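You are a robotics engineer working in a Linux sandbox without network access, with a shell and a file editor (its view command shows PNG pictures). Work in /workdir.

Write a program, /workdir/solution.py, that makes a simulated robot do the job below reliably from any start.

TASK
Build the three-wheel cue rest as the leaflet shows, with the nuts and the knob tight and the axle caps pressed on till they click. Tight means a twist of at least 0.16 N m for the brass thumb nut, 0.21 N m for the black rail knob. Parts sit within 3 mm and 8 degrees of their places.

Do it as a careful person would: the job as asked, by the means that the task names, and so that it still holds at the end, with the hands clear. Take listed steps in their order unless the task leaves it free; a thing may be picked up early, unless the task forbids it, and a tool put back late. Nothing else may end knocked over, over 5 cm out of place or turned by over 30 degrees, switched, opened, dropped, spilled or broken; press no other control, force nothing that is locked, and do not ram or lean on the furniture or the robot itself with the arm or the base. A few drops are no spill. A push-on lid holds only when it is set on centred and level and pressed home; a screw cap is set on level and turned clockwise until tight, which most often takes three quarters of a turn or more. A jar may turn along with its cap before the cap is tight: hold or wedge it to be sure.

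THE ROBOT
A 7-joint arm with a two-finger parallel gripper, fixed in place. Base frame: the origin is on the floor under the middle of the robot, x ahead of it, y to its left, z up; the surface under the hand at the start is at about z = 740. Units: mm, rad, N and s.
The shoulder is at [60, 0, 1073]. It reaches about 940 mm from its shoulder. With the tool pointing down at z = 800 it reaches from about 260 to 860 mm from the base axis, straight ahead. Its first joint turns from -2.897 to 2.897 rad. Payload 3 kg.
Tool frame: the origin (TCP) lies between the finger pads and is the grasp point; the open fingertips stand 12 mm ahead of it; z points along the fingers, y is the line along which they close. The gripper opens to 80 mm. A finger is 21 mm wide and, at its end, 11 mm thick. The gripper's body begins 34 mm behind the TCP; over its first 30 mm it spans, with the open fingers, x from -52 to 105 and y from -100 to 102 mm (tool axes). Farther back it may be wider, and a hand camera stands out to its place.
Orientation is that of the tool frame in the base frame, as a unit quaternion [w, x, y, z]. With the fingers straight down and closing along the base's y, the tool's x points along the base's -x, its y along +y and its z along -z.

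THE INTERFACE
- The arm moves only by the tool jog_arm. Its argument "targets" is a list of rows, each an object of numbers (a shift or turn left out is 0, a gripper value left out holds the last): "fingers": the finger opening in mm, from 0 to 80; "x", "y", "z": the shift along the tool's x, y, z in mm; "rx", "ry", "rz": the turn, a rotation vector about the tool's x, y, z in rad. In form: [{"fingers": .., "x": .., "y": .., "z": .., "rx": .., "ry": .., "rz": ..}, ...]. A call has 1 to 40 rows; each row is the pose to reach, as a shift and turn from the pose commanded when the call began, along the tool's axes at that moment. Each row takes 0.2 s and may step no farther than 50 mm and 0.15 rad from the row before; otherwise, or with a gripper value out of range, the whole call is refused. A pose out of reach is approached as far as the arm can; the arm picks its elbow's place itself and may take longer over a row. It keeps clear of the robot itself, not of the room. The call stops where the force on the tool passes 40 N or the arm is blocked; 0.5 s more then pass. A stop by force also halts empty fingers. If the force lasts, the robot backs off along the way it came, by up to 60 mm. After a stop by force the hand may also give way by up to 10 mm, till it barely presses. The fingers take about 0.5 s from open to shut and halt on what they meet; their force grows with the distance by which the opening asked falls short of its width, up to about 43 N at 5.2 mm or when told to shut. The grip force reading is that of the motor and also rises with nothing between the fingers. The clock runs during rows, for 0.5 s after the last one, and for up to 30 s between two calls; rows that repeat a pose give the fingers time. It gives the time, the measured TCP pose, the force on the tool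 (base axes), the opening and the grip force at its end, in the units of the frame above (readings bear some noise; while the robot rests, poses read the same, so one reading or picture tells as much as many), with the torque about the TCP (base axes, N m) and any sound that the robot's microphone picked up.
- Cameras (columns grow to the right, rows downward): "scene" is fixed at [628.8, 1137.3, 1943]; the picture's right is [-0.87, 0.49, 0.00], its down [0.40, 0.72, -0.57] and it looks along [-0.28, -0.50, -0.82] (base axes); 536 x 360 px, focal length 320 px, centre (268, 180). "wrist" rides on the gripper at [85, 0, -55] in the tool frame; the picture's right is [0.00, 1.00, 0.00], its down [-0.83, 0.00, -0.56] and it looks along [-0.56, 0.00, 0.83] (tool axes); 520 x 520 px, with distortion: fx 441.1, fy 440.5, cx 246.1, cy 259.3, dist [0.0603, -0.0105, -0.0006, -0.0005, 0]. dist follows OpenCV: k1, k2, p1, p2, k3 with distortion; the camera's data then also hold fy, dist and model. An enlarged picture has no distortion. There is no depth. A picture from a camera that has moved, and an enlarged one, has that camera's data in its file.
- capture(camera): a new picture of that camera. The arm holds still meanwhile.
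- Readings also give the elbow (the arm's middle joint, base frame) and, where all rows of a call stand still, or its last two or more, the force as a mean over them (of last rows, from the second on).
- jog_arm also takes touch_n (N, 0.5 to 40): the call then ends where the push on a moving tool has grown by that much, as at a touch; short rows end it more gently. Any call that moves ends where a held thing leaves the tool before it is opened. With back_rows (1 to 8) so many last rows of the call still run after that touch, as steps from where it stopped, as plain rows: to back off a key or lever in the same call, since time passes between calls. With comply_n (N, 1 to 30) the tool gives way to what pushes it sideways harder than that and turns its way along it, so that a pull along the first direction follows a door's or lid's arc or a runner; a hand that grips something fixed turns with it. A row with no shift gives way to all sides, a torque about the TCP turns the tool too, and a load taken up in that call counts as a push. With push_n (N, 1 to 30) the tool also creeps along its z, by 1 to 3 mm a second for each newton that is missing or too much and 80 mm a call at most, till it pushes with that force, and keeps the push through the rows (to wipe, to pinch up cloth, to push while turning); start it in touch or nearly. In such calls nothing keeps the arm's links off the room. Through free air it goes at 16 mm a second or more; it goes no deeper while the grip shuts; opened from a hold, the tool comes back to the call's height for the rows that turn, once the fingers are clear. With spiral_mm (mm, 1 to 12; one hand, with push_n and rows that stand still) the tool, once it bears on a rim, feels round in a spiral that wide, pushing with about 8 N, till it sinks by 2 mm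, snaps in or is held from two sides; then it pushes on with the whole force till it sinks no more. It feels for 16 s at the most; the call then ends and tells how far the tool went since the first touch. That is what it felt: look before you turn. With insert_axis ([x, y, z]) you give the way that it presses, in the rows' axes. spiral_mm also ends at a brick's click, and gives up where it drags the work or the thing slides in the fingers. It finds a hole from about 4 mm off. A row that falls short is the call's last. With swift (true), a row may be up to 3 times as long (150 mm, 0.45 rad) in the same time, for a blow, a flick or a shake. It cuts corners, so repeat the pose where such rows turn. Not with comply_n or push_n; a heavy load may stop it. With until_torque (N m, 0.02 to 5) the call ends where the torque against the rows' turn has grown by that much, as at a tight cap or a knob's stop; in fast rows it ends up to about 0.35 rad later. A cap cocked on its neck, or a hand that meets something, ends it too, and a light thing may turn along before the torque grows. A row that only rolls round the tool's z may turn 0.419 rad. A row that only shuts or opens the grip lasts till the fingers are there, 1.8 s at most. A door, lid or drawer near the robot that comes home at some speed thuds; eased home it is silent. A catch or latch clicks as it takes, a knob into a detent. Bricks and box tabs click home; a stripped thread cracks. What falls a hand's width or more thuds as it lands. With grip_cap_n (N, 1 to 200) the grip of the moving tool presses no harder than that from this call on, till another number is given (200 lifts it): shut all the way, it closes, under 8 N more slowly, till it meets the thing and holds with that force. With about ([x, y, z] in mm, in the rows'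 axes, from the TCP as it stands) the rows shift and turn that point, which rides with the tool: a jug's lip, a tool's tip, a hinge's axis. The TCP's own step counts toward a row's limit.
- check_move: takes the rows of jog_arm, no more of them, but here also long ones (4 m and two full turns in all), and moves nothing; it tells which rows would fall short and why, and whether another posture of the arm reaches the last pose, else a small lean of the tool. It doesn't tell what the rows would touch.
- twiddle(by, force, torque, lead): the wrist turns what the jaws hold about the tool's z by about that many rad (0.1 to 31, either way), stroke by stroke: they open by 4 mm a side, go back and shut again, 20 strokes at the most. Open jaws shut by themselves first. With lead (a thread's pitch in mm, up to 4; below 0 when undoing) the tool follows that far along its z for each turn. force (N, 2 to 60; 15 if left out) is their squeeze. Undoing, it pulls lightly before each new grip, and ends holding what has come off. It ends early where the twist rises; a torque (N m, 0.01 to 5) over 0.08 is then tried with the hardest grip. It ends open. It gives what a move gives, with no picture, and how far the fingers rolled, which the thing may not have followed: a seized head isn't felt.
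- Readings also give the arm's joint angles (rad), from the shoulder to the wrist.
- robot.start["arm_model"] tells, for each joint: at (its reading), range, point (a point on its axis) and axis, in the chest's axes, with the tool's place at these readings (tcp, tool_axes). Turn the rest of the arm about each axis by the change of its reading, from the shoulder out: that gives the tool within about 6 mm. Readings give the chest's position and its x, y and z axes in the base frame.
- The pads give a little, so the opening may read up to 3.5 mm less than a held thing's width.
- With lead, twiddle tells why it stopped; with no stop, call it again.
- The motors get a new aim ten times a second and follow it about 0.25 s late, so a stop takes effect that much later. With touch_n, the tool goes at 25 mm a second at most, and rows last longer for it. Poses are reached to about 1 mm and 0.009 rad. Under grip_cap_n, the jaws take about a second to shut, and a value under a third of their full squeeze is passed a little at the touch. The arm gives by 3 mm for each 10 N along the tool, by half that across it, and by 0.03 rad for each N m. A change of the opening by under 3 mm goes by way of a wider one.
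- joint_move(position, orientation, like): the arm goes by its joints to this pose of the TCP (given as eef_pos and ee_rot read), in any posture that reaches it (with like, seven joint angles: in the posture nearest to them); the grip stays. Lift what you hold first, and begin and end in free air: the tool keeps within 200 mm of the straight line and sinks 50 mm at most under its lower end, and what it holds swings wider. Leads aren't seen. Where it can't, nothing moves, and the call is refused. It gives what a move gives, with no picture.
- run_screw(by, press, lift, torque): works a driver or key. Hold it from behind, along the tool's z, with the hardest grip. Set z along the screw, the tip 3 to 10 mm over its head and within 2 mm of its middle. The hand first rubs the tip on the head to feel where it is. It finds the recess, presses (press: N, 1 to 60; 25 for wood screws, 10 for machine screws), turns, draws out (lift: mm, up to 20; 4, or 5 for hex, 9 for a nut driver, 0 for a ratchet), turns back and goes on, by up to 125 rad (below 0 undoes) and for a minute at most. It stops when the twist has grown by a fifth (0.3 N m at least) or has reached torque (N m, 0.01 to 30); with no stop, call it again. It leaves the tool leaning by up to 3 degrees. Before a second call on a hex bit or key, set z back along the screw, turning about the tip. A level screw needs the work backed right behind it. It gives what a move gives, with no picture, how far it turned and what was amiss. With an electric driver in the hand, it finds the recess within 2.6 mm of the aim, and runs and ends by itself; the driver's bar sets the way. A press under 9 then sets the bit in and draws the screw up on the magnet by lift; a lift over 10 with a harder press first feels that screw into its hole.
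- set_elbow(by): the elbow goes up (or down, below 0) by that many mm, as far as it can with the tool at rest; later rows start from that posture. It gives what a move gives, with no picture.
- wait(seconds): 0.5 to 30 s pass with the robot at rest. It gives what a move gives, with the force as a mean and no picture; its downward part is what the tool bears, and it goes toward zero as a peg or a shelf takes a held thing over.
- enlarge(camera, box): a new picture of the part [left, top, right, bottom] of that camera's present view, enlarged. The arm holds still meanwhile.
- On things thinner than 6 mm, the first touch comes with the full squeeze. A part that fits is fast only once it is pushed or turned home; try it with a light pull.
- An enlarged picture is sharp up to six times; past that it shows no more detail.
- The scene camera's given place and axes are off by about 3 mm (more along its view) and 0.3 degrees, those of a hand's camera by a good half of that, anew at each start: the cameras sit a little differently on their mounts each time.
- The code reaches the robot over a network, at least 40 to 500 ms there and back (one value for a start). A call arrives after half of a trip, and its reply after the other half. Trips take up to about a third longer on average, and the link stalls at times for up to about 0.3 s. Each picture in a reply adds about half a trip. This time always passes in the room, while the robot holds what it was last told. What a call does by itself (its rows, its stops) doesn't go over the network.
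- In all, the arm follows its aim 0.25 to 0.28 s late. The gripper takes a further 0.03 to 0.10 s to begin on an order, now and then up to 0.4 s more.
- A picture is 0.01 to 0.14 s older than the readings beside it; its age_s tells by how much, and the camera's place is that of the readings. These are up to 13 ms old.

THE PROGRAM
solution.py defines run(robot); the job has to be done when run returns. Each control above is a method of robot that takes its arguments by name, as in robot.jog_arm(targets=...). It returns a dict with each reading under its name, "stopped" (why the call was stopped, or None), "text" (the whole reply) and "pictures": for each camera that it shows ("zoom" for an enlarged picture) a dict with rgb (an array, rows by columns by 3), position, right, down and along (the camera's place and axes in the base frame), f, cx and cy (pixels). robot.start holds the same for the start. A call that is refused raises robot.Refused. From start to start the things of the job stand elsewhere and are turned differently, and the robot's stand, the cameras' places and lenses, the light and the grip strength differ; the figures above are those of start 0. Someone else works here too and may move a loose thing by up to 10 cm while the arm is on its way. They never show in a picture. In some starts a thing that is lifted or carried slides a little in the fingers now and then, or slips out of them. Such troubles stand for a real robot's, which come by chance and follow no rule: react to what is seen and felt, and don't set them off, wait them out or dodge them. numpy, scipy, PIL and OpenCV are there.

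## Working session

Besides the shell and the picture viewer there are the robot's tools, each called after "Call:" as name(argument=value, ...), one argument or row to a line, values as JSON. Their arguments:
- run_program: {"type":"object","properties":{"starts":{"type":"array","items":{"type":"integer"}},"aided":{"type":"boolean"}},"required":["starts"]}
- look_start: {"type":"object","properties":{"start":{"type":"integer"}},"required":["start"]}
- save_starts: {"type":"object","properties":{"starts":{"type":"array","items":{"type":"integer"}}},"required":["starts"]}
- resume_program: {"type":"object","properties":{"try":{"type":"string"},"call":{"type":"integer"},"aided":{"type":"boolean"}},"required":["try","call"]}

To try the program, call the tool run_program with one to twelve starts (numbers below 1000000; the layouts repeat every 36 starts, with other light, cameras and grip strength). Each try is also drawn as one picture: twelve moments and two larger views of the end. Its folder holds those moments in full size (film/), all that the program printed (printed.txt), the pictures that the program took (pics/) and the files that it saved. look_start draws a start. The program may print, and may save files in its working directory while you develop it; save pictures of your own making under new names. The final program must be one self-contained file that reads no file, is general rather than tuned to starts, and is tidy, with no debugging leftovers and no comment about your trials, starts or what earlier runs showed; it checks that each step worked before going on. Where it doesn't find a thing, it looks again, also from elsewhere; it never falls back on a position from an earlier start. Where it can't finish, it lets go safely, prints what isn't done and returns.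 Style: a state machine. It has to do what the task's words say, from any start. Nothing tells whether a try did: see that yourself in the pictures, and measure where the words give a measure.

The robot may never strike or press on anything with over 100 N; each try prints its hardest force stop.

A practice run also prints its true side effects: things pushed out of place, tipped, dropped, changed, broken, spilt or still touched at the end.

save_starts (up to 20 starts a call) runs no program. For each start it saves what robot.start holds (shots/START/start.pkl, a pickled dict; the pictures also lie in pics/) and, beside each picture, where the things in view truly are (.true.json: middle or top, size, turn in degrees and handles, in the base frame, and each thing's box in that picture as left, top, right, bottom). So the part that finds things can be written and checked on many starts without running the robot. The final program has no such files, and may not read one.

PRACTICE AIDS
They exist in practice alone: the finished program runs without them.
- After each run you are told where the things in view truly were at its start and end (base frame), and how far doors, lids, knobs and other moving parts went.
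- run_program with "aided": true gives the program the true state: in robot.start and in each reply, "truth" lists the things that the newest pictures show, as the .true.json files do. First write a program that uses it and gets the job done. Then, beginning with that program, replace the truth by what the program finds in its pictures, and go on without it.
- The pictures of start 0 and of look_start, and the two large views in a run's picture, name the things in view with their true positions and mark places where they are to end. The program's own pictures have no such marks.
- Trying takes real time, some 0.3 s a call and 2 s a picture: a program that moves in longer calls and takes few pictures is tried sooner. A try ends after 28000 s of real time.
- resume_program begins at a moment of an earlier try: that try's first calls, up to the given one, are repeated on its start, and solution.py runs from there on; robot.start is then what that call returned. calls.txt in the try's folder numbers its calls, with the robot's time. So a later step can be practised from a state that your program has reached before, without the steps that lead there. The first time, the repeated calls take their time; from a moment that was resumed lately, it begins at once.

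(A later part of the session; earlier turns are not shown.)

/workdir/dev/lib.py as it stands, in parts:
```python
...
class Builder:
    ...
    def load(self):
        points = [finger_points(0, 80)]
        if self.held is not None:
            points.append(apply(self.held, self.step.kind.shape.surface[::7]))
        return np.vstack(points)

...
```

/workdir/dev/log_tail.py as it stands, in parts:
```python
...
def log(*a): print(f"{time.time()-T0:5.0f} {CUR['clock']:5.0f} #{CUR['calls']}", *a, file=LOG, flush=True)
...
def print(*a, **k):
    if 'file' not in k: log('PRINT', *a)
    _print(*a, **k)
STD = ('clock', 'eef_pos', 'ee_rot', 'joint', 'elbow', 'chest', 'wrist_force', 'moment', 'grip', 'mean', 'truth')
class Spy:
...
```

```bash
cd /workdir; ls runs | tail -4; cut -c1-210 runs/016_start18/log.txt | sed -n 1,175p
```

```text
015_start0
016_start1
016_start10
016_start18
    0     0 #0 FIND_FRAME 0 slide arm hitches 0
    8     7 #6 SURVEY 0 slide arm hitches 0
   41    40 #34     {'slide arm': 3, 'wheel': 3, 'clamp bar': 1, 'rail knob': 1, 'thumb nut': 3, 'axle cap': 3, 'spacer': 3, 'washer': 3} [-1.95 -3.06  2.23] 0.996626391755173 [-0.16 -0.41  0.  ]
   41    40 #34 CHOOSE 0 slide arm hitches 0
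   41    40 #34 INSPECT 0 slide arm hitches 0
   54    58 #42     locate slide arm [471.13 429.43 753.62] tilt 0 ag [0.61 0.67] spot [0.51 0.75] truth d [ 0.84  0.54 -0.12] tilt 0
   54    58 #42 PICK 0 slide arm hitches 0
   54    58 #42     grasp w 20 32 yaw 0.76 lean 0.00 held [-15.   0.   9.] [0. 0.] r 584
   66    73 #51     in_hand [-15.42  -0.07   9.23] moved [ 0.19 -0.07  0.07] axis [0.01 0.  ] ag [0.67] w 19.0 truth d [0.5  0.65 0.82] tilt 0
   66    73 #51 CARRY 0 slide arm hitches 0
   71    78 #53 INSERT 0 slide arm hitches 0
   74    78 #55     frame [0.69 0.03 0.05] seat [ 0.69 -0.  ] ag [0.6]
   76    80 #57     in_hand [-15.31  -0.23   9.33] moved [ 0.11 -0.16  0.1 ] axis [0.01 0.  ] ag [0.68] w 19.0 truth d [0.7  0.47 0.78] tilt 0
   82    86 #59        {'touch_n': 4} ['stopped in row 12: the force on the tool changed by as much as was asked'] [-0.2, 0.0, -0.2] 19.0
   82    86 #59     height -0.71 xy [1.24 0.42] F [-0.2  0.  -0.2]
   86    90 #62 CHECK 0 slide arm hitches 0
   89    92 #66     frame [-0.14 -0.34 -0.06] seat [-0.14 -0.3 ] ag [0.6]
   89    92 #66     on_peg [-0.66 -0.24 -0.48  0.02  0.01 -0.  ] ag [0.68] truth d [ 0.63  0.55 -0.03] tilt 0
   89    92 #66 CHOOSE 0 slide arm hitches 0
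   89    92 #66 INSPECT 1 slide arm hitches 0
   98   102 #74     locate slide arm [446.49 532.14 753.99] tilt 0 ag [0.61 0.66] spot [-0.82  2.05] truth d [ 0.51  0.86 -0.49] tilt 0
   98   102 #74 PICK 1 slide arm hitches 0
   99   102 #74     grasp w 20 32 yaw 1.93 lean 0.00 held [15.  0.  9.] [0. 0.] r 652
  114   119 #85     in_hand [15.48 -0.28 10.03] moved [ 0.52 -0.28  0.56] axis [-0.  0.] ag [0.62] w 19.0 truth d [ 0.1   0.02 -0.03] tilt 0
  114   119 #85 CARRY 1 slide arm hitches 0
  118   124 #87 INSERT 1 slide arm hitches 0
  120   124 #89     frame [-0.08  0.53 -0.06] seat [-0.05  0.51] ag [0.46]
  123   126 #91     in_hand [15.57 -0.3  10.18] moved [ 0.09 -0.02  0.15] axis [-0.  0.] ag [0.61] w 19.0 truth d [0.27 0.6  0.71] tilt 0
  128   131 #93     height 0.48 xy [-0.11  0.62] F [-0.4  0.7 -0.1]
  131   135 #96 CHECK 1 slide arm hitches 0
  135   140 #100     frame [-0.07 -0.33 -0.04] seat [-0.05 -0.34] ag [0.54]
  136   140 #100     on_peg [ 0.69  0.24 -0.85  0.01 -0.    0.  ] ag [0.7] truth d [ 0.78 -0.19  0.38] tilt 0
  136   140 #100 CHOOSE 1 slide arm hitches 0
  136   140 #100 INSPECT 2 slide arm hitches 0
  137   140 #101        check_move row 13 (row 13: joint 7 at its end (1 is at the shoulder); short by 3.0 mm and 0.838 rad; another posture of the arm rea
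  138   140 #102        check_move row 14 (row 14: joint 7 at its end (1 is at the shoulder); short by 3.0 mm and 0.855 rad; another posture of the arm rea
  140   140 #103        check_move row 14 (row 14: joint 7 at its end (1 is at the shoulder); short by 7.0 mm and 0.855 rad; another posture of the arm rea
  141   140 #104        check_move row 13, 14 (row 13: joint 7 at its end (1 is at the shoulder); short by 3.0 mm and 0.75 rad; another posture of the arm 
  142   140 #105        check_move row 13, 14, 15 (row 13: joint 7 at its end (1 is at the shoulder); short by 3.0 mm and 0.855 rad; another posture of the
  143   140 #106        check_move row 13, 14, 15 (row 13: joint 7 at its end (1 is at the shoulder); short by 3.0 mm and 0.855 rad; another posture of the
  144   140 #107        check_move row 13 (row 13: joint 7 at its end (1 is at the shoulder); short by 3.0 mm and 0.803 rad; another posture of the arm rea
  145   140 #108        check_move row 14 (row 14: joint 7 at its end (1 is at the shoulder); short by 3.0 mm and 0.82 rad; another posture of the arm reac
  145   140 #109        check_move row 14 (row 14: joint 7 at its end (1 is at the shoulder); short by 7.0 mm and 0.803 rad; another posture of the arm rea
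  147   140 #110        check_move row 14 (row 14: the arm is stretched; short by 9.0 mm and 2.025 rad; another posture of the arm reaches the last pose)
  148   140 #111        check_move row 15 (row 15: the arm is stretched; short by 8.0 mm and 2.077 rad; another posture of the arm reaches the last pose)
  150   140 #112        check_move row 15 (row 15: the arm is stretched; short by 18.0 mm and 2.164 rad; another posture of the arm reaches the last pose)
  151   140 #113        check_move row 13 (row 13: joint 7 at its end (1 is at the shoulder); short by 4.0 mm and 0.768 rad; another posture of the arm rea
  153   140 #114        check_move row 14 (row 14: joint 7 at its end (1 is at the shoulder); short by 2.0 mm and 0.785 rad; another posture of the arm rea
  154   140 #115        check_move row 14 (row 14: joint 7 at its end (1 is at the shoulder); short by 6.0 mm and 0.785 rad; another posture of the arm rea
  156   140 #116        check_move row 13 (row 13: joint 7 at its end (1 is at the shoulder); short by 3.0 mm and 0.733 rad; another posture of the arm rea
  157   140 #117        check_move row 14 (row 14: joint 7 at its end (1 is at the shoulder); short by 3.0 mm and 0.75 rad; another posture of the arm reac
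  159   140 #118        check_move row 14 (row 14: joint 7 at its end (1 is at the shoulder); short by 7.0 mm and 0.75 rad; another posture of the arm reac
  170   155 #126     locate slide arm [702.38 442.38 749.99] tilt 8 ag [0.6 0.6] spot [-0.74 -0.29] truth d [-0.05  0.63  0.63] tilt 7
  170   155 #126 PICK 2 slide arm hitches 0
  170   155 #126     grasp w 20 32 yaw -0.24 lean 0.07 held [-27.78   0.    14.5 ] [-0.12 -0.12] r 753
  180   170 #135     in_hand [-27.81   0.05  14.75] moved [-0.03  0.05  0.29] axis [-0.12 -0.1 ] ag [0.6] w 19.3 truth d [0.64 0.67 0.01] tilt 7
  180   170 #135 CARRY 2 slide arm hitches 0
  183   175 #137 INSERT 2 slide arm hitches 0
  185   175 #139     frame [-0.45  0.5   0.02] seat [-0.44  0.51] ag [0.4]
  188   177 #141     in_hand [-27.78   0.05  14.91] moved [ 0.03 -0.    0.16] axis [-0.12 -0.09] ag [0.6] w 19.3 truth d [0.61 0.21 0.2 ] tilt 1
  195   187 #146     height -0.50 xy [ 0.83 -0.52] F [-0.8  0.5  0.7]
  199   191 #149 CHECK 2 slide arm hitches 0
  202   194 #153     frame [-0.35 -0.52  0.11] seat [-0.29 -0.48] ag [0.5]
  202   194 #153     on_peg [ 0.82  0.66 -0.62 -0.01  0.01  0.  ] ag [0.46] truth d [0.72 0.65 0.16] tilt 0
  202   194 #153 CHOOSE 2 slide arm hitches 0
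  202   194 #153 INSPECT 3 washer hitches 0
  212   202 #161     locate washer [504.71 349.48 757.32] tilt 0 ag [0.63 0.72] spot [-2.42  0.68] truth d [0.29 0.52 0.68] tilt 0
  213   202 #161     locate spacer [506.36 347.16 753.57] tilt 63 ag [0.24 0.22] spot [-4.07  3.  ] truth d [ -46.36 -283.16   -0.57] tilt 0
  216   202 #161     locate axle cap [505.46 350.52 754.93] tilt 60 ag [0.3  0.28] spot [-3.17 -0.36] truth d [ 183.54 -433.52   -9.93] tilt 0
  216   202 #161 PICK 3 washer hitches 0
  216   202 #161     grasp w 20 32 yaw 0.90 lean 0.01 held [-0.   0.   9.2] [-0. -0.] r 566
  230   222 #171     in_hand [ 0.3  -0.16  9.38] moved [-0.28 -0.16 -0.29] axis [ 0.01 -0.01] ag [0.56] w 18.6 truth d [0.63 0.65 0.62] tilt 2
  230   222 #171 CARRY 3 washer hitches 0
  233   225 #173 INSERT 3 washer hitches 0
  235   225 #175     frame [ 0.92 -0.45  0.14] seat [ 0.91 -0.56] ag [0.58]
  238   227 #177     in_hand [ 0.18 -0.18  9.41] moved [-0.12 -0.02  0.03] axis [ 0.01 -0.01] ag [0.65] w 18.6 truth d [ 0.07 -0.02  1.21] tilt 1
  245   233 #181        {'touch_n': 4} ['stopped in row 5: the force on the tool changed by as much as was asked'] [0.7, 0.0, 0.5] 18.6
  245   233 #181     height 7.97 xy [-0.51 -0.59] F [0.7 0.  0.5]
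  249   235 #182        {'touch_n': 8} ['stopped in row 4: the force on the tool changed by as much as was asked'] [-0.2, 0.0, 0.2] 18.5
  249   235 #182     height 1.76 xy [0.26 0.35] F [-0.2  0.   0.2]
  257   239 #185 CHECK 3 washer hitches 0
  260   240 #189     frame [-0.38 -0.41  0.17] seat [-0.38 -0.55] ag [0.58]
  260   240 #189     on_peg [ 0.68 -0.29 -0.19  0.02 -0.01 -0.  ] ag [0.69] truth d [0.1  0.67 0.17] tilt 0
  260   240 #189 CHOOSE 3 washer hitches 0
  260   240 #189 INSPECT 4 washer hitches 0
  270   250 #197     locate washer [444.5  349.24 757.64] tilt 0 ag [0.59 0.73] spot [-1.61  2.33] truth d [0.5  0.76 0.36] tilt 0
  270   250 #197     locate spacer [443.22 344.54 755.81] tilt 72 ag [0.23 0.27] spot [-0.33  7.02] truth d [  16.78 -280.54   -2.81] tilt 0
  271   250 #197     locate axle cap [444.03 346.95 754.18] tilt 70 ag [0.23 0.31] spot [-1.15  4.62] truth d [ 244.97 -429.95   -9.18] tilt 0
  271   250 #197 PICK 4 washer hitches 0
  271   250 #197     grasp w 20 32 yaw 0.83 lean 0.01 held [0.  0.  9.2] [0. 0.] r 519
  283   265 #207     in_hand [ 0.1  -0.17 10.13] moved [ 0.18 -0.17  0.36] axis [-0.01  0.  ] ag [0.7] w 18.6 truth d [-0.28  0.47  0.14] tilt 0
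  283   265 #207 CARRY 4 washer hitches 0
  287   268 #209 INSERT 4 washer hitches 0
  289   268 #211     frame [ 0.13 -0.05 -0.03] seat [ 0.15 -0.06] ag [0.61]
  292   270 #213     in_hand [ 0.08 -0.17 10.14] moved [-0.02 -0.    0.01] axis [-0.01  0.01] ag [0.63] w 18.6 truth d [0.06 0.   0.54] tilt 0
  306   279 #218        {'touch_n': 4} ['stopped in row 8: the force on the tool changed by as much as was asked'] [0.3, 0.6, 1.1] 18.6
  306   279 #218     height 0.72 xy [-0.58  0.83] F [0.3 0.6 1.1]
  312   282 #221 CHECK 4 washer hitches 0
  315   284 #225     frame [-0.16  0.56 -0.04] seat [-0.13  0.54] ag [0.66]
  315   284 #225     on_peg [-0.16  0.62 -0.06 -0.    0.01 -0.  ] ag [0.64] truth d [0.23 0.65 0.13] tilt 0
  315   284 #225 CHOOSE 4 washer hitches 0
  315   284 #225 INSPECT 5 washer hitches 0
  324   294 #233     locate washer [564.7  348.99 757.99] tilt 0 ag [0.57 0.68] spot [0.01 2.96] truth d [0.3  1.01 0.01] tilt 0
  324   294 #233     locate spacer [566.53 346.69 753.99] tilt 64 ag [0.24 0.27] spot [-1.82  5.26] truth d [-106.53 -282.69   -0.99] tilt 0
  325   294 #233     locate axle cap [565.57 350.15 755.08] tilt 58 ag [0.26 0.27] spot [-0.87  1.8 ] truth d [ 123.43 -433.15  -10.08] tilt 0
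  325   294 #233 PICK 5 washer hitches 0
  325   294 #233     grasp w 20 32 yaw 0.70 lean 0.00 held [ 0.  -0.   9.2] [-0.  0.] r 614
  333   309 #243     in_hand [ 0.03 -0.13  8.92] moved [ 0.11 -0.13  0.21] axis [0.   0.01] ag [0.53] w 18.7 truth d [0.51 0.47 1.32] tilt 3
  333   309 #243 CARRY 5 washer hitches 0
  337   313 #245 INSERT 5 washer hitches 0
  339   313 #247     frame [-0.19 -0.65 -0.2 ] seat [-0.32 -0.73] ag [0.55]
  341   315 #249     in_hand [ 0.02 -0.16  8.92] moved [-0.02 -0.03  0.01] axis [0.01 0.02] ag [0.59] w 18.7 truth d [0.33 0.55 0.3 ] tilt 2
  348   323 #254        {'touch_n': 4} ['stopped in row 7: the force on the tool changed by as much as was asked'] [-0.5, 0.2, 0.1] 18.7
  348   323 #254     height 2.21 xy [0.84 0.76] F [-0.5  0.2  0.1]
  353   327 #257 CHECK 5 washer hitches 0
  355   329 #261     frame [ 0.25  0.32 -0.01] seat [0.24 0.31] ag [0.53]
  355   329 #261     on_peg [-0.36 -0.2   0.4  -0.01 -0.01 -0.  ] ag [0.62] truth d [ 0.71  1.6  -0.36] tilt 0
  355   329 #261 CHOOSE 5 washer hitches 0
  355   329 #261 INSPECT 6 thumb nut hitches 0
  363   339 #269     locate thumb nut [618.52 -91.99 756.49] tilt 0 ag [0.53 0.46] spot [ 6.79 -3.99] truth d [ 0.48  0.99 -0.49] tilt 0
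  363   339 #269 PICK 6 thumb nut hitches 0
  364   339 #269     grasp w 26 38 yaw 0.69 lean 0.00 held [0.  0.  8.6] [-0. -0.] r 566
  372   353 #278     in_hand [ 0.65 -0.14  8.96] moved [-0.03 -0.14  0.55] axis [ 0. -0.] ag [0.49] w 24.4 truth d [0.05 0.87 0.46] tilt 0
  372   353 #278 CARRY 6 thumb nut hitches 0
  375   357 #280 INSERT 6 thumb nut hitches 0
  377   357 #282     frame [ 0.16 -0.37  0.1 ] seat [ 0.16 -0.45] ag [0.49]
  379   359 #284     in_hand [ 1.01 -0.18  9.76] moved [ 0.36 -0.04  0.8 ] axis [-0.01 -0.  ] ag [0.37] w 24.7 truth d [0.25 1.54 0.46] tilt 0
  385   367 #289        {'touch_n': 4} ['stopped in row 5: the force on the tool changed by as much as was asked'] [0.7, -0.8, -1.7] 24.7
  385   367 #289     height 5.80 xy [-0.33 -0.7 ] F [ 0.7 -0.8 -1.7]
  385   367 #289 SCREW 6 thumb nut hitches 0
  389   370 #293     frame [0.42 0.87 0.61] seat [0.42 0.38] ag [0.39]
  389   370 #293     on_peg [ 0.2   0.2   5.78  0.    0.01 -0.  ] ag [0.45] truth d [-0.01  0.82 -0.3 ] tilt 0
  443   404 #312     frame [ 0.51  0.01 -0.27] seat [0.51 0.22] ag [0.45]
  443   404 #312     on_peg [ 0.12  0.26  3.42 -0.    0.01  0.  ] ag [0.49] truth d [-0.6   0.66  0.06] tilt 0
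  499   435 #329     frame [ 0.82  0.16 -0.1 ] seat [0.81 0.24] ag [0.47]
  500   435 #329     on_peg [ 0.48  0.28  0.93 -0.    0.    0.  ] ag [0.46] truth d [-0.06  0.44  0.56] tilt 0
  536   452 #337        {'until_torque': 0.08} ['stopped in row 10: the torque grew by the amount asked'] [0.2, -0.8, -1.1] 24.4
  541   455 #341     frame [ 0.29  0.61 -0.41] seat [0.29 0.94] ag [0.49]
  541   455 #341     on_peg [ 0.5   0.12 -0.35  0.    0.    0.  ] ag [0.46] truth d [-0.32  0.34 -0.16] tilt 0
  541   455 #341 TIGHTEN 6 thumb nut hitches 0
  561   467 #346        {'until_torque': 0.24} ['stopped in row 12: the torque grew by the amount asked'] [-0.1, -0.6, 1.0] 24.5
  567   471 #350        {} ['stops so far: 1, the hardest at 40 N', 'stopped in row 1: the force on the tool passed its limit at 40 N (the readings are from after the stop)'] [0.5, 0.6, -0.1] 24.5
  573   473 #351        {'until_torque': 0.2} ['stops so far: 1, the hardest at 40 N'] [0.0, -0.8, 0.1] 25.7
  576   474 #352        {} ['stops so far: 1, the hardest at 40 N'] [-0.1, 0.0, 0.0] 33.8
  576   476 #353        {} ['stops so far: 1, the hardest at 40 N'] [0.7, 0.1, -0.7] 33.8
  577   477 #354        {'touch_n': 8} ['stops so far: 1, the hardest at 40 N'] [-0.4, -0.5, 0.5] 33.8
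  579   478 #355        {} ['stops so far: 1, the hardest at 40 N'] [0.6, 0.0, 0.3] 24.6
  585   479 #356        {'until_torque': 0.24} ['stops so far: 1, the hardest at 40 N', 'stopped in row 3: the torque grew by the amount asked'] [-1.0, -0.9, -0.3] 24.4
  588   480 #357        {} ['stops so far: 1, the hardest at 40 N'] [0.0, 0.2, 0.1] 34.4
  589   481 #358        {} ['stops so far: 1, the hardest at 40 N'] [0.4, 0.5, -0.1] 34.4
  589   482 #359        {'touch_n': 8} ['stops so far: 1, the hardest at 40 N'] [-0.2, 0.0, 1.0] 34.4
  592   484 #360        {} ['stops so far: 1, the hardest at 40 N'] [0.8, 0.9, 0.9] 24.3
  596   485 #361        {'until_torque': 0.2} ['stops so far: 1, the hardest at 40 N', 'stopped in row 3: the torque grew by the amount asked'] [0.5, -0.8, 1.0] 24.3
  599   486 #362        {} ['stops so far: 1, the hardest at 40 N'] [0.2, 0.7, -0.8] 34.4
  599   487 #363        {} ['stops so far: 1, the hardest at 40 N'] [0.3, 0.4, 0.4] 34.4
  600   489 #364        {} ['stops so far: 1, the hardest at 40 N'] [-0.2, 0.5, 0.4] 80.0
  600   489 #364 CHECK 6 thumb nut hitches 0
  601   490 #366        {} ['stops so far: 1, the hardest at 40 N'] [0.3, -0.7, -0.5] 80.0
  603   490 #368     frame [-0.32 -0.43 -0.34] seat [-0.32 -0.16] ag [0.59]
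  603   490 #368     on_peg [ 0.04  0.04 -0.11  0.01  0.   -0.  ] ag [0.58] truth d [ 0.54  0.41 -0.4 ] tilt 0
  603   490 #368 CHOOSE 6 thumb nut hitches 0
  603   490 #368 INSPECT 7 thumb nut hitches 0
  608   497 #370        {} ['stops so far: 1, the hardest at 40 N'] [-0.1, -0.3, 0.4] 80.0
  612   503 #374        {} ['stops so far: 1, the hardest at 40 N'] [-0.2, -0.1, -0.3] 80.0
  615   503 #376     locate thumb nut [379.35 -30.8  747.5 ] tilt 0 ag [0.5  0.52] spot [1.3  0.79] truth d [0.65 0.8  0.5 ] tilt 0
  615   503 #376 PICK 7 thumb nut hitches 0
  616   503 #376     grasp w 26 38 yaw 0.10 lean 0.00 held [-3.5  0.   8.6] [-0.  0.] r 317
  618   507 #378        {} ['stops so far: 1, the hardest at 40 N'] [-0.5, 0.3, 0.9] 38.3
  620   511 #379        {} ['stops so far: 1, the hardest at 40 N'] [0.4, 0.1, 0.1] 38.3
  623   514 #381        {'touch_n': 5} ['stops so far: 1, the hardest at 40 N'] [0.4, -0.7, -0.7] 38.3
  624   516 #382        {'touch_n': 6} ['stops so far: 1, the hardest at 40 N'] [0.1, -0.4, 0.3] 38.3
  625   517 #383        {'touch_n': 6} ['stops so far: 1, the hardest at 40 N'] [-0.2, 1.0, 0.0] 38.3
  626   518 #384        {} ['stops so far: 1, the hardest at 40 N'] [0.1, 0.2, 0.2] 24.5
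  628   520 #385        {'touch_n': 12} ['stops so far: 1, the hardest at 40 N'] [0.0, 0.4, -0.2] 24.5
  630   521 #386        {} ['stops so far: 1, the hardest at 40 N'] [1.2, 0.7, -0.4] 24.5
```

```bash
cd /workdir && sed -i "s/STD = ('clock',/STD = ('stops so far', 'clock',/" dev/log_tail.py && cat > dev/lg <<'EOF'
#!/bin/bash
# usage: lg run_dir [from_call] [to_call]
grep -v "\['stops so far[^']*'\]" runs/$1/log.txt | sed -e "s/'stops so far[^']*', //; s/the force on the tool changed by as much as was asked/touch/; s/the torque grew by the amount asked/torque/; s/stopped in row/r/; s/  */ /g" | awk -v a=${2:-0} -v b=${3:-99999} '{n=substr($3,2)+0; if (n>=a && n<=b) {$1="";$2="";print substr($0,3,230)}}'
EOF
chmod +x dev/lg; for s in 18 1 10; do echo == $s; dev/lg 016_start$s | grep -v check_move | grep "PRINT\|40 N\|out of reach\|blocked\|left\|heard" | head -8; dev/lg 016_start$s | grep check_move | sed 's/.*(row [0-9]*: //; s/short by [^;]*;//' | cut -c1-80 | sort | uniq -c | sort -rn | head -5; done; dev/lg 016_start18 600 700 | head -30; dev/lg 016_start10 | grep -B8 -A3 "stopped on its way" | head -40
```

```text
== 18
#350 {} ['r 1: the force on the tool passed its limit at 40 N (the readings are from after the stop)'] [0.5, 0.6, -0.1] 24.5
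#681 PRINT spacer: there is no place to look from
#714 PRINT spacer: there is no place to look from
#747 PRINT spacer: there is no place to look from
#780 PRINT spacer: there is no place to look from
#813 PRINT spacer: there is no place to look from
#846 PRINT spacer: there is no place to look from
#879 PRINT spacer: there is no place to look from
     60 joint 3, 7 at its end (1 is at the shoulder);  anothe
     40 joint 3, 7 at its end (1 is at the shoulder);  an
     30 joint 1, 7 at its end (1 is at the shoulder);  another postur
     30 joint 1, 3, 7 at its end (1 is at the shoulder);  another pos
     20 joint 7 at its end (1 is at the shoulder);  another p
== 1
#709 PRINT spacer: there is no place to look from
#742 PRINT spacer: there is no place to look from
#811 PRINT spacer: there is no place to look from
#844 PRINT spacer: there is no place to look from
#844 PRINT Not done: 3 x spacer, 3 x wheel, 3 x axle cap, 1 x clamp bar, 1 x rail knob
     19 joint 2, 7 at its end (1 is at the shoulder);  another
     16 joint 2, 7 at its end (1 is at the shoulder);  another postur
     14 joint 2, 7 at its end (1 is at the shoulder);  another posture of the
     14 joint 2, 7 at its end (1 is at the shoulder);  another posture of
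     10 joint 2, 7 at its end (1 is at the shoulder);  another po
== 10
#50 {} ['r 9: the held thing left the tool'] [0.0, 1.9, -3.1] 0.0
#50 PRINT slide arm: the arm was stopped on its way
#120 {} ['r 3: the held thing left the tool'] [-0.6, -0.8, 3.4] 31.0
#120 PRINT slide arm: the arm was stopped on its way
#194 PRINT washer: there is no place to look from
#227 PRINT washer: there is no place to look from
#260 PRINT washer: there is no place to look from
#293 PRINT washer: there is no place to look from
     84 joint 7 at its end (1 is at the shoulder);  another posture of the
     72 joint 7 at its end (1 is at the shoulder);  another posture of
     36 joint 7 at its end (1 is at the shoulder);  another posture of the arm rea
     36 joint 7 at its end (1 is at the shoulder);  another posture of the arm
     36 joint 2, 7 at its end (1 is at the shoulder);  another posture
#607 locate spacer [ 588.76 -155.73 753.66] tilt 7 ag [0.17 0.25] spot [1.67 0.79] truth d [-96.76 72.73 -0.66] tilt 0
#607 locate axle cap [ 588.81 -155.82 753.8 ] tilt 0 ag [0.51 0.58] spot [1.62 0.88] truth d [0.19 0.82 0.2 ] tilt 0
#607 CHOOSE 9 spacer hitches 0
#607 INSPECT 9 spacer hitches 0
#615 locate spacer [676.77 -80.95 748.91] tilt 69 ag [0.46 0.09] spot [10.54 -3.79] truth d [-184.77 -2.05 4.09] tilt 0
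#615 locate axle cap [688.7 -83.95 744.97] tilt 0 ag [0.52 0.61] spot [-1.38 -0.8 ] truth d [0.3 0.95 0.03] tilt 0
#615 CHOOSE 9 spacer hitches 0
#615 SEARCH 9 spacer hitches 0
#633 {'wheel': 3, 'clamp bar': 1, 'rail knob': 1, 'axle cap': 6} [-1.95 -3.06 2.23] 0.996626391755173 [-0.16 -0.41 0. ]
#633 CHOOSE 9 spacer hitches 1
#633 SEARCH 9 spacer hitches 1
#651 {'wheel': 3, 'clamp bar': 1, 'rail knob': 1, 'axle cap': 7} [-1.95 -3.06 2.23] 0.996626391755173 [-0.16 -0.41 0. ]
#651 CHOOSE 9 spacer hitches 2
#651 INSPECT 9 spacer hitches 2
#652 check_move row 13, 14, 15, 16, 17 (row 13: joint 1, 3, 7 at its end (1 is at the shoulder); short by 23.0 mm and 3.072 rad; another
#653 check_move row 13, 14, 15, 16, 17, 18 (row 13: joint 3, 7 at its end (1 is at the shoulder); short by 24.0 mm and 3.107 rad; anothe
#654 check_move row 13, 14, 15, 16, 17, 18 (row 13: joint 7 at its end (1 is at the shoulder); short by 22.0 mm and 3.089 rad; another p
#655 check_move row 13, 14, 15, 16, 17 (row 13: joint 3, 7 at its end (1 is at the shoulder); short by 23.0 mm and 3.037 rad; another po
#656 check_move row 13, 14, 15, 16, 17, 18 (row 13: joint 3, 7 at its end (1 is at the shoulder); short by 23.0 mm and 3.089 rad; anothe
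#657 check_move row 13, 14, 15, 16, 17, 18 (row 13: joint 7 at its end (1 is at the shoulder); short by 15.0 mm and 2.129 rad; another p
#658 check_move row 13, 14, 15, 16, 17 (row 13: joint 1, 3, 7 at its end (1 is at the shoulder); short by 25.0 mm and 3.072 rad; another
#659 check_move row 13, 14, 15, 16, 17, 18 (row 13: joint 3, 7 at its end (1 is at the shoulder); short by 24.0 mm and 3.142 rad; anothe
#660 check_move row 13, 14, 15, 16, 17, 18 (row 13: joint 3, 7 at its end (1 is at the shoulder); short by 24.0 mm and 3.089 rad; anothe
#661 check_move row 12, 13, 14, 15, 16, 17, 18 (row 12: joint 3, 7 at its end (1 is at the shoulder); short by 23.0 mm and 3.037 rad; an
#662 check_move row 13, 14, 15, 16, 17, 18, 19 (row 13: joint 3, 7 at its end (1 is at the shoulder); short by 22.0 mm and 2.95 rad; ano
#663 check_move row 13, 14, 15, 16, 17, 18, 19 (row 13: joint 7 at its end (1 is at the shoulder); short by 20.0 mm and 2.932 rad; anoth
#664 check_move row 13, 14, 15, 16 (row 13: joint 1, 3, 7 at its end (1 is at the shoulder); short by 27.0 mm and 3.299 rad; another pos
#665 check_move row 14, 15, 16, 17 (row 14: joint 1, 7 at its end (1 is at the shoulder); short by 28.0 mm and 3.194 rad; another postur
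#666 check_move row 14, 15, 16, 17 (row 14: joint 1, 7 at its end (1 is at the shoulder); short by 26.0 mm and 3.142 rad; another postur
#667 check_move row 13, 14, 15, 16, 17 (row 13: joint 3, 7 at its end (1 is at the shoulder); short by 23.0 mm and 3.037 rad; another po
#31 INSPECT 0 slide arm hitches 0
#39 locate slide arm [295.22 654.69 753.03] tilt 1 ag [0.54 0.49] spot [-0.2 0.83] truth d [-0.1 0.49 0.47] tilt 0
#39 PICK 0 slide arm hitches 0
#39 grasp w 20 32 yaw 1.26 lean 0.08 held [23.79 -0. 12.54] [0.08 0. ] r 703
#48 in_hand [23.96 -0.34 11.62] moved [-0. -0.34 -0.4 ] axis [ 0.09 -0.01] ag [0.55] w 19.3 truth d [-0.85 0.58 -0.02] tilt 0
#48 CARRY 0 slide arm hitches 0
#48 LAY_DOWN 0 slide arm hitches 0
#50 {} ['r 9: the held thing left the tool'] [0.0, 1.9, -3.1] 0.0
#50 PRINT slide arm: the arm was stopped on its way
#50 RECOVER 0 slide arm hitches 1
#54 CHOOSE 0 slide arm hitches 1
#54 SEARCH 0 slide arm hitches 1
--
#101 grasp w 20 32 yaw 1.95 lean 0.02 held [24. 0. 9.99] [0. 0.] r 634
#110 in_hand [24.56 -0.33 9.91] moved [ 0.22 -0.33 -0.49] axis [ 0.01 -0.01] ag [0.56] w 19.3 truth d [-0.28 -0.03 0.88] tilt 0
#110 CARRY 1 slide arm hitches 0
#112 INSERT 1 slide arm hitches 0
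#114 frame [-0.45 -0.31 -0.1 ] seat [-0.04 -0.52] ag [0.47]
#116 in_hand [24.89 -0.32 10.24] moved [0.33 0.01 0.33] axis [ 0.03 -0.01] ag [0.6] w 19.3 truth d [ 0.06 1.08 -0.22] tilt 2
#118 height 1.58 xy [0.37 0.21] F [-0.1 -1.1 2.6]
#120 {} ['r 3: the held thing left the tool'] [-0.6, -0.8, 3.4] 31.0
#120 PRINT slide arm: the arm was stopped on its way
#120 RECOVER 1 slide arm hitches 1
#124 CHOOSE 1 slide arm hitches 1
#124 CHECK 1 slide arm hitches 1
```

```bash
cd /workdir && python3 - <<'EOF'
import pickle,numpy as np
np.set_printoptions(precision=3,suppress=True)
s=pickle.load(open('shots/0/start.pkl','rb'))
print([k for k in s]); print(s['arm_model']); print(s['text'][:1500])
EOF
```

```text
['stopped', 'text', 'clock', 'eef_pos', 'ee_rot', 'wrist_force', 'moment', 'grip_width', 'gripper_force', 'joint angles', 'elbow', 'chest position', 'chest axes', 'pictures', 'arm_model']
{'at': [0.24417, -0.58469, -0.83793, 2.49669, -0.4749, 1.11055, -0.27838], 'range': [[-2.86234, 2.86234], [-1.72788, 1.72788], [-2.86234, 2.86234], [0.10472, 3.03687], [-2.86234, 2.86234], [-0.57596, 3.12414], [-3.64774, 2.07694]], 'point': [[60.0, 0.0, 0.0], [60.0, 0.0, 0.0], [-109.2, -42.2, 263.5], [-49.8, -90.5, 294.0], [302.0, -230.2, 189.0], [302.0, -230.2, 189.0], [386.6, -254.3, 82.0]], 'axis': [[0.0, 0.0, 1.0], [-0.2417, 0.9704, 0.0], [-0.5356, -0.1334, 0.8339], [0.4397, 0.799, 0.4102], [0.8614, -0.2459, -0.4444], [0.2749, 0.9615, 0.0007], [0.0, 0.0008, -1.0]], 'slides': [False, False, False, False, False, False, False], 'tcp': [386.6, -254.3, -18.0], 'tool_axes': [[-1.0, 0.0, 0.0], [0.0, 1.0, 0.0008], [0.0, 0.0008, -1.0]]}
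clock: 0.0
eef_pos: [386.7, -254.2, 1055.0]
ee_rot: [0.0, 0.0, 1.0, 0.0]
wrist_force: [0.3, -0.4, -0.1]
moment: [-0.03, 0.01, 0.01]
grip_width: 80.1
gripper_force: 0.1
joint angles: [0.244, -0.585, -0.838, 2.496, -0.475, 1.11, -0.279]
elbow: [-49.0, -92.2, 1366.4]
chest position: [0.0, 0.1, 1073.1]
chest axes: [[1.0, 0.0, 0.0], [0.0, 1.0, 0.0], [0.0, 0.0, 1.0]]
```

```bash
cd /workdir && dev/lg 016_start18 575 612 | grep -v check_move; dev/lg 016_start1 590 680 | grep -v check_move | head -40; python3 - <<'EOF'
import pickle,numpy as np
np.set_printoptions(precision=0,suppress=True)
for run in ('016_start18','016_start1'):
    f=open(f'runs/{run}/state.pkl','rb'); last=None
    while True:
        try: s=pickle.load(f)
        except EOFError: break
        x=sorted((k[:6],*map(int,T[:2,3]//1)) for k,T in s['loose'] if k in('spacer','axle cap','washer'))
        key=[a[0] for a in x]
        if key!=last: print(s['call'],x)
        last=key
EOF
```

```text
#575 locate spacer [ 440.04 -213. 743.64] tilt 1 ag [0.65 0.65] spot [-2.09 -0.71] truth d [-0.04 1. 0.36] tilt 0
#575 locate axle cap [ 440.08 -212.99 741.87] tilt 179 ag [0.69 0.7 ] spot [-2.13 -0.71] truth d [148.92 57.99 12.13] tilt 0
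#575 CHOOSE 9 spacer hitches 0
#575 INSPECT 9 spacer hitches 0
#583 locate spacer [491.96 -83.66 752.07] tilt 1 ag [0.64 0.67] spot [0.97 0.37] truth d [0.04 0.66 0.93] tilt 0
#583 locate axle cap [491.98 -83.7 750.42] tilt 178 ag [0.7 0.65] spot [0.94 0.41] truth d [ 97.02 -71.3 3.58] tilt 0
#583 CHOOSE 9 spacer hitches 0
#583 INSPECT 9 spacer hitches 0
#591 locate spacer [459.76 63.23 752.55] tilt 1 ag [0.62 0.65] spot [0.99 0.63] truth d [0.24 0.77 0.45] tilt 0
#591 locate axle cap [459.77 63.27 750.76] tilt 179 ag [0.67 0.66] spot [0.98 0.59] truth d [ 129.23 -218.27 3.24] tilt 0
#591 CHOOSE 9 spacer hitches 0
#591 INSPECT 9 spacer hitches 0
#599 locate spacer [402.71 58.21 754.09] tilt 7 ag [0.23 0.33] spot [1.05 1.74] truth d [57.29 5.79 -1.09] tilt 0
#599 locate axle cap [402.77 58.23 754.12] tilt 0 ag [0.65 0.68] spot [0.99 1.73] truth d [ 0.23 0.77 -0.12] tilt 0
#599 CHOOSE 9 spacer hitches 0
#599 INSPECT 9 spacer hitches 0
#607 locate spacer [ 588.76 -155.73 753.66] tilt 7 ag [0.17 0.25] spot [1.67 0.79] truth d [-96.76 72.73 -0.66] tilt 0
#607 locate axle cap [ 588.81 -155.82 753.8 ] tilt 0 ag [0.51 0.58] spot [1.62 0.88] truth d [0.19 0.82 0.2 ] tilt 0
#607 CHOOSE 9 spacer hitches 0
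#607 INSPECT 9 spacer hitches 0
#591 CHECK 8 thumb nut hitches 0
#595 frame [ 0.12 -0.12 -0.29] seat [ 0.11 -0.22] ag [0.62]
#595 on_peg [ 0.06 0.03 -0.39 -0. -0.02 -0. ] ag [0.56] truth d [-134.44 -36.38 -0.12] tilt 0
#595 CHOOSE 8 thumb nut hitches 0
#595 INSPECT 9 spacer hitches 0
#603 locate spacer [517.22 422.47 752.24] tilt 1 ag [0.52 0.6 ] spot [-0.08 0.69] truth d [-0.22 0.53 0.76] tilt 0
#603 locate axle cap [517.19 422.49 750.65] tilt 179 ag [0.64 0.57] spot [-0.05 0.67] truth d [-76.19 -4.49 3.35] tilt 0
#603 CHOOSE 9 spacer hitches 0
#603 INSPECT 9 spacer hitches 0
#611 locate spacer [441.82 417.45 753.9 ] tilt 7 ag [0.22 0.31] spot [-0.55 2.46] truth d [75.18 5.55 -0.9 ] tilt 0
#611 locate axle cap [441.85 417.48 753.96] tilt 0 ag [0.65 0.69] spot [-0.58 2.42] truth d [-0.85 0.52 0.04] tilt 0
#611 CHOOSE 9 spacer hitches 0
#611 INSPECT 9 spacer hitches 0
#619 locate spacer [469.16 190.43 752.99] tilt 0 ag [0.55 0.6 ] spot [0.14 0.85] truth d [-0.16 0.57 0.01] tilt 0
#619 locate axle cap [469.21 190.48 751.2 ] tilt 178 ag [0.67 0.63] spot [0.09 0.8 ] truth d [-28.21 227.52 2.8 ] tilt 0
#619 CHOOSE 9 spacer hitches 0
#619 INSPECT 9 spacer hitches 0
#627 locate spacer [384.43 181.84 752.74] tilt 1 ag [0.54 0.58] spot [-0.19 0.94] truth d [-0.43 0.16 0.26] tilt 0
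#627 locate axle cap [384.38 181.88 751.13] tilt 179 ag [0.64 0.56] spot [-0.14 0.9 ] truth d [ 56.62 236.12 2.87] tilt 0
#627 CHOOSE 9 spacer hitches 0
#627 INSPECT 9 spacer hitches 0
#635 locate spacer [413.56 235.07 753.73] tilt 7 ag [0.21 0.29] spot [0.47 2.66] truth d [-29.56 -53.07 -0.73] tilt 0
#635 locate axle cap [413.59 235.03 753.94] tilt 0 ag [0.62 0.59] spot [0.43 2.7 ] truth d [ 27.41 182.97 0.06] tilt 0
#635 CHOOSE 9 spacer hitches 0
#635 INSPECT 9 spacer hitches 0
#643 locate spacer [629.74 196.25 744.52] tilt 7 ag [0.25 0.28] spot [-1.4 -1.42] truth d [-245.74 -14.25 8.48] tilt 0
#643 locate axle cap [629.72 196.24 744.59] tilt 0 ag [0.64 0.68] spot [-1.38 -1.41] truth d [-0.72 -0.24 0.41] tilt 0
#643 CHOOSE 9 spacer hitches 0
#643 SEARCH 9 spacer hitches 0
#661 {'wheel': 3, 'clamp bar': 1, 'rail knob': 1, 'axle cap': 6} [-0. -0.76 -5.03] 1.000365024177168 [ 0.21 -0.15 0.1 ]
#661 CHOOSE 9 spacer hitches 1
#661 SEARCH 9 spacer hitches 1
#679 {'wheel': 3, 'clamp bar': 1, 'rail knob': 1, 'axle cap': 6} [-0. -0.76 -5.03] 1.000365024177168 [ 0.21 -0.15 0.1 ]
#679 CHOOSE 9 spacer hitches 2
#679 SEARCH 9 spacer hitches 2
34 [('axle c', 402, 59), ('axle c', 590, -157), ('axle c', 686, -84), ('spacer', 439, -212), ('spacer', 459, 64), ('spacer', 492, -84), ('washer', 444, 351), ('washer', 505, 350), ('washer', 566, 350)]
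189 [('axle c', 402, 59), ('axle c', 590, -157), ('axle c', 686, -84), ('spacer', 439, -212), ('spacer', 459, 64), ('spacer', 492, -84), ('washer', 443, 350), ('washer', 566, 350)]
225 [('axle c', 402, 59), ('axle c', 590, -157), ('axle c', 686, -84), ('spacer', 439, -212), ('spacer', 459, 64), ('spacer', 492, -84), ('washer', 566, 350)]
261 [('axle c', 402, 59), ('axle c', 590, -157), ('axle c', 686, -84), ('spacer', 439, -212), ('spacer', 459, 64), ('spacer', 492, -84)]
575 [('axle c', 402, 59), ('axle c', 440, -213), ('axle c', 590, -155), ('axle c', 686, -84), ('spacer', 459, 64), ('spacer', 492, -84)]
583 [('axle c', 402, 59), ('axle c', 440, -213), ('axle c', 491, -84), ('axle c', 590, -155), ('axle c', 686, -84), ('spacer', 459, 64)]
591 [('axle c', 402, 59), ('axle c', 440, -213), ('axle c', 459, 63), ('axle c', 491, -84), ('axle c', 590, -155), ('axle c', 686, -84)]
651 [('axle c', 402, 58), ('axle c', 440, -213), ('axle c', 459, 63), ('axle c', 491, -84), ('axle c', 588, -156), ('axle c', 607, -166), ('axle c', 688, -84)]
31 [('axle c', 412, 234), ('axle c', 441, 418), ('axle c', 627, 196), ('spacer', 383, 180), ('spacer', 469, 188), ('spacer', 518, 423), ('washer', 102, 527), ('washer', 145, 570), ('washer', 188, 613)]
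227 [('axle c', 412, 234), ('axle c', 441, 418), ('axle c', 627, 196), ('spacer', 383, 180), ('spacer', 469, 188), ('spacer', 518, 423), ('washer', 98, 527), ('washer', 142, 569)]
259 [('axle c', 412, 234), ('axle c', 441, 418), ('axle c', 627, 196), ('spacer', 383, 180), ('spacer', 469, 188), ('spacer', 518, 423), ('washer', 145, 570)]
291 [('axle c', 412, 234), ('axle c', 441, 418), ('axle c', 627, 196), ('spacer', 383, 180), ('spacer', 469, 188), ('spacer', 518, 423)]
611 [('axle c', 411, 236), ('axle c', 441, 417), ('axle c', 517, 422), ('axle c', 627, 196), ('spacer', 383, 180), ('spacer', 467, 190)]
619 [('axle c', 412, 238), ('axle c', 441, 417), ('axle c', 469, 190), ('axle c', 517, 422), ('axle c', 627, 196), ('spacer', 382, 182)]
627 [('axle c', 384, 181), ('axle c', 414, 239), ('axle c', 441, 417), ('axle c', 469, 190), ('axle c', 517, 422), ('axle c', 627, 196)]
```

```bash
cd /workdir && ls runs/016_start18/pics | grep png | head -40 | tr '\n' ' '; echo; head -12 runs/016_start18/calls.txt; tail -2 runs/016_start18/calls.txt; du -sh runs/016_start18; dev/lg 016_start10 40 125 | grep -v check_move
```

```text
000_scene.png 000_wrist.png 002_zoom.png 004_zoom.png 007_zoom.png 012_zoom.png 013_zoom.png 014_zoom.png 015_zoom.png 018_zoom.png 019_zoom.png 020_zoom.png 022_zoom.png 025_zoom.png 026_zoom.png 027_zoom.png 028_zoom.png 033_zoom.png 036_zoom.png 041_zoom.png 045_zoom.png 046_zoom.png 050_zoom.png 051_zoom.png 056_zoom.png 062_zoom.png 066_zoom.png 067_zoom.png 069_zoom.png 079_zoom.png 080_zoom.png 084_zoom.png 085_zoom.png 088_zoom.png 089_zoom.png 094_zoom.png 103_zoom.png 106_zoom.png 107_zoom.png 110_zoom.png 
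1 1.6 s jog_arm
2 1.9 s enlarge
3 4.6 s jog_arm
4 4.8 s enlarge
5 6.9 s jog_arm
6 7.2 s enlarge
7 9.0 s check_move
8 11.6 s jog_arm
9 13.3 s wait
10 13.6 s enlarge
11 14.0 s enlarge
12 14.4 s enlarge
979 1028.3 s jog_arm
980 1029.3 s jog_arm
64M	runs/016_start18
#48 in_hand [23.96 -0.34 11.62] moved [-0. -0.34 -0.4 ] axis [ 0.09 -0.01] ag [0.55] w 19.3 truth d [-0.85 0.58 -0.02] tilt 0
#48 CARRY 0 slide arm hitches 0
#48 LAY_DOWN 0 slide arm hitches 0
#50 {} ['r 9: the held thing left the tool'] [0.0, 1.9, -3.1] 0.0
#50 PRINT slide arm: the arm was stopped on its way
#50 RECOVER 0 slide arm hitches 1
#54 CHOOSE 0 slide arm hitches 1
#54 SEARCH 0 slide arm hitches 1
#60 {'slide arm': 3, 'wheel': 3, 'clamp bar': 1, 'rail knob': 1, 'thumb nut': 3, 'axle cap': 3, 'spacer': 3, 'washer': 3} [ 0.43 -2.03 1.45] 1.0003617916356318 [-0.24 -0.28 0.01]
#60 CHOOSE 0 slide arm hitches 1
#60 INSPECT 0 slide arm hitches 1
#68 locate slide arm [279.44 643.38 753.96] tilt 1 ag [0.47 0.53] spot [0.88 0.59] truth d [-0.58 0.36 -0.46] tilt 0
#68 PICK 0 slide arm hitches 1
#68 grasp w 20 32 yaw 1.12 lean 0.10 held [-15. 0. 11.3] [-0.01 -0.12] r 672
#78 in_hand [-15.43 -0.16 11.7 ] moved [-0.21 -0.16 -0.15] axis [-0.01 -0.1 ] ag [0.58] w 19.0 truth d [-0.43 -0.26 0.47] tilt 0
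#78 CARRY 0 slide arm hitches 1
#80 INSERT 0 slide arm hitches 1
#82 frame [-0.01 0.45 -0.15] seat [-0.39 0.38] ag [0.52]
#84 in_hand [-15.5 -0.27 11.61] moved [-0.07 -0.11 -0.09] axis [-0.01 -0.1 ] ag [0.58] w 19.0 truth d [ 0.71 -0.04 0.52] tilt 1
#86 {'touch_n': 4} ['r 12: touch'] [-0.5, 0.3, 0.4] 19.0
#86 height 0.00 xy [0.15 0.39] F [-0.5 0.3 0.4]
#89 CHECK 0 slide arm hitches 1
#93 frame [ 0.06 -0.5 0.13] seat [ 0.45 -0.36] ag [0.55]
#93 on_peg [-0.12 -0.38 -1.2 -0. -0.01 0. ] ag [0.67] truth d [-0.13 0.32 0.68] tilt 0
#93 CHOOSE 0 slide arm hitches 1
#93 INSPECT 1 slide arm hitches 0
#101 locate slide arm [ 52.57 643.61 743.91] tilt 1 ag [0.53 0.69] spot [ 1.8 -4.3] truth d [ 0.33 -0.38 0.6 ] tilt 0
#101 PICK 1 slide arm hitches 0
#101 grasp w 20 32 yaw 1.95 lean 0.02 held [24. 0. 9.99] [0. 0.] r 634
#110 in_hand [24.56 -0.33 9.91] moved [ 0.22 -0.33 -0.49] axis [ 0.01 -0.01] ag [0.56] w 19.3 truth d [-0.28 -0.03 0.88] tilt 0
#110 CARRY 1 slide arm hitches 0
#112 INSERT 1 slide arm hitches 0
#114 frame [-0.45 -0.31 -0.1 ] seat [-0.04 -0.52] ag [0.47]
#116 in_hand [24.89 -0.32 10.24] moved [0.33 0.01 0.33] axis [ 0.03 -0.01] ag [0.6] w 19.3 truth d [ 0.06 1.08 -0.22] tilt 2
#118 height 1.58 xy [0.37 0.21] F [-0.1 -1.1 2.6]
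#120 {} ['r 3: the held thing left the tool'] [-0.6, -0.8, 3.4] 31.0
#120 PRINT slide arm: the arm was stopped on its way
#120 RECOVER 1 slide arm hitches 1
#124 CHOOSE 1 slide arm hitches 1
#124 CHECK 1 slide arm hitches 1
```

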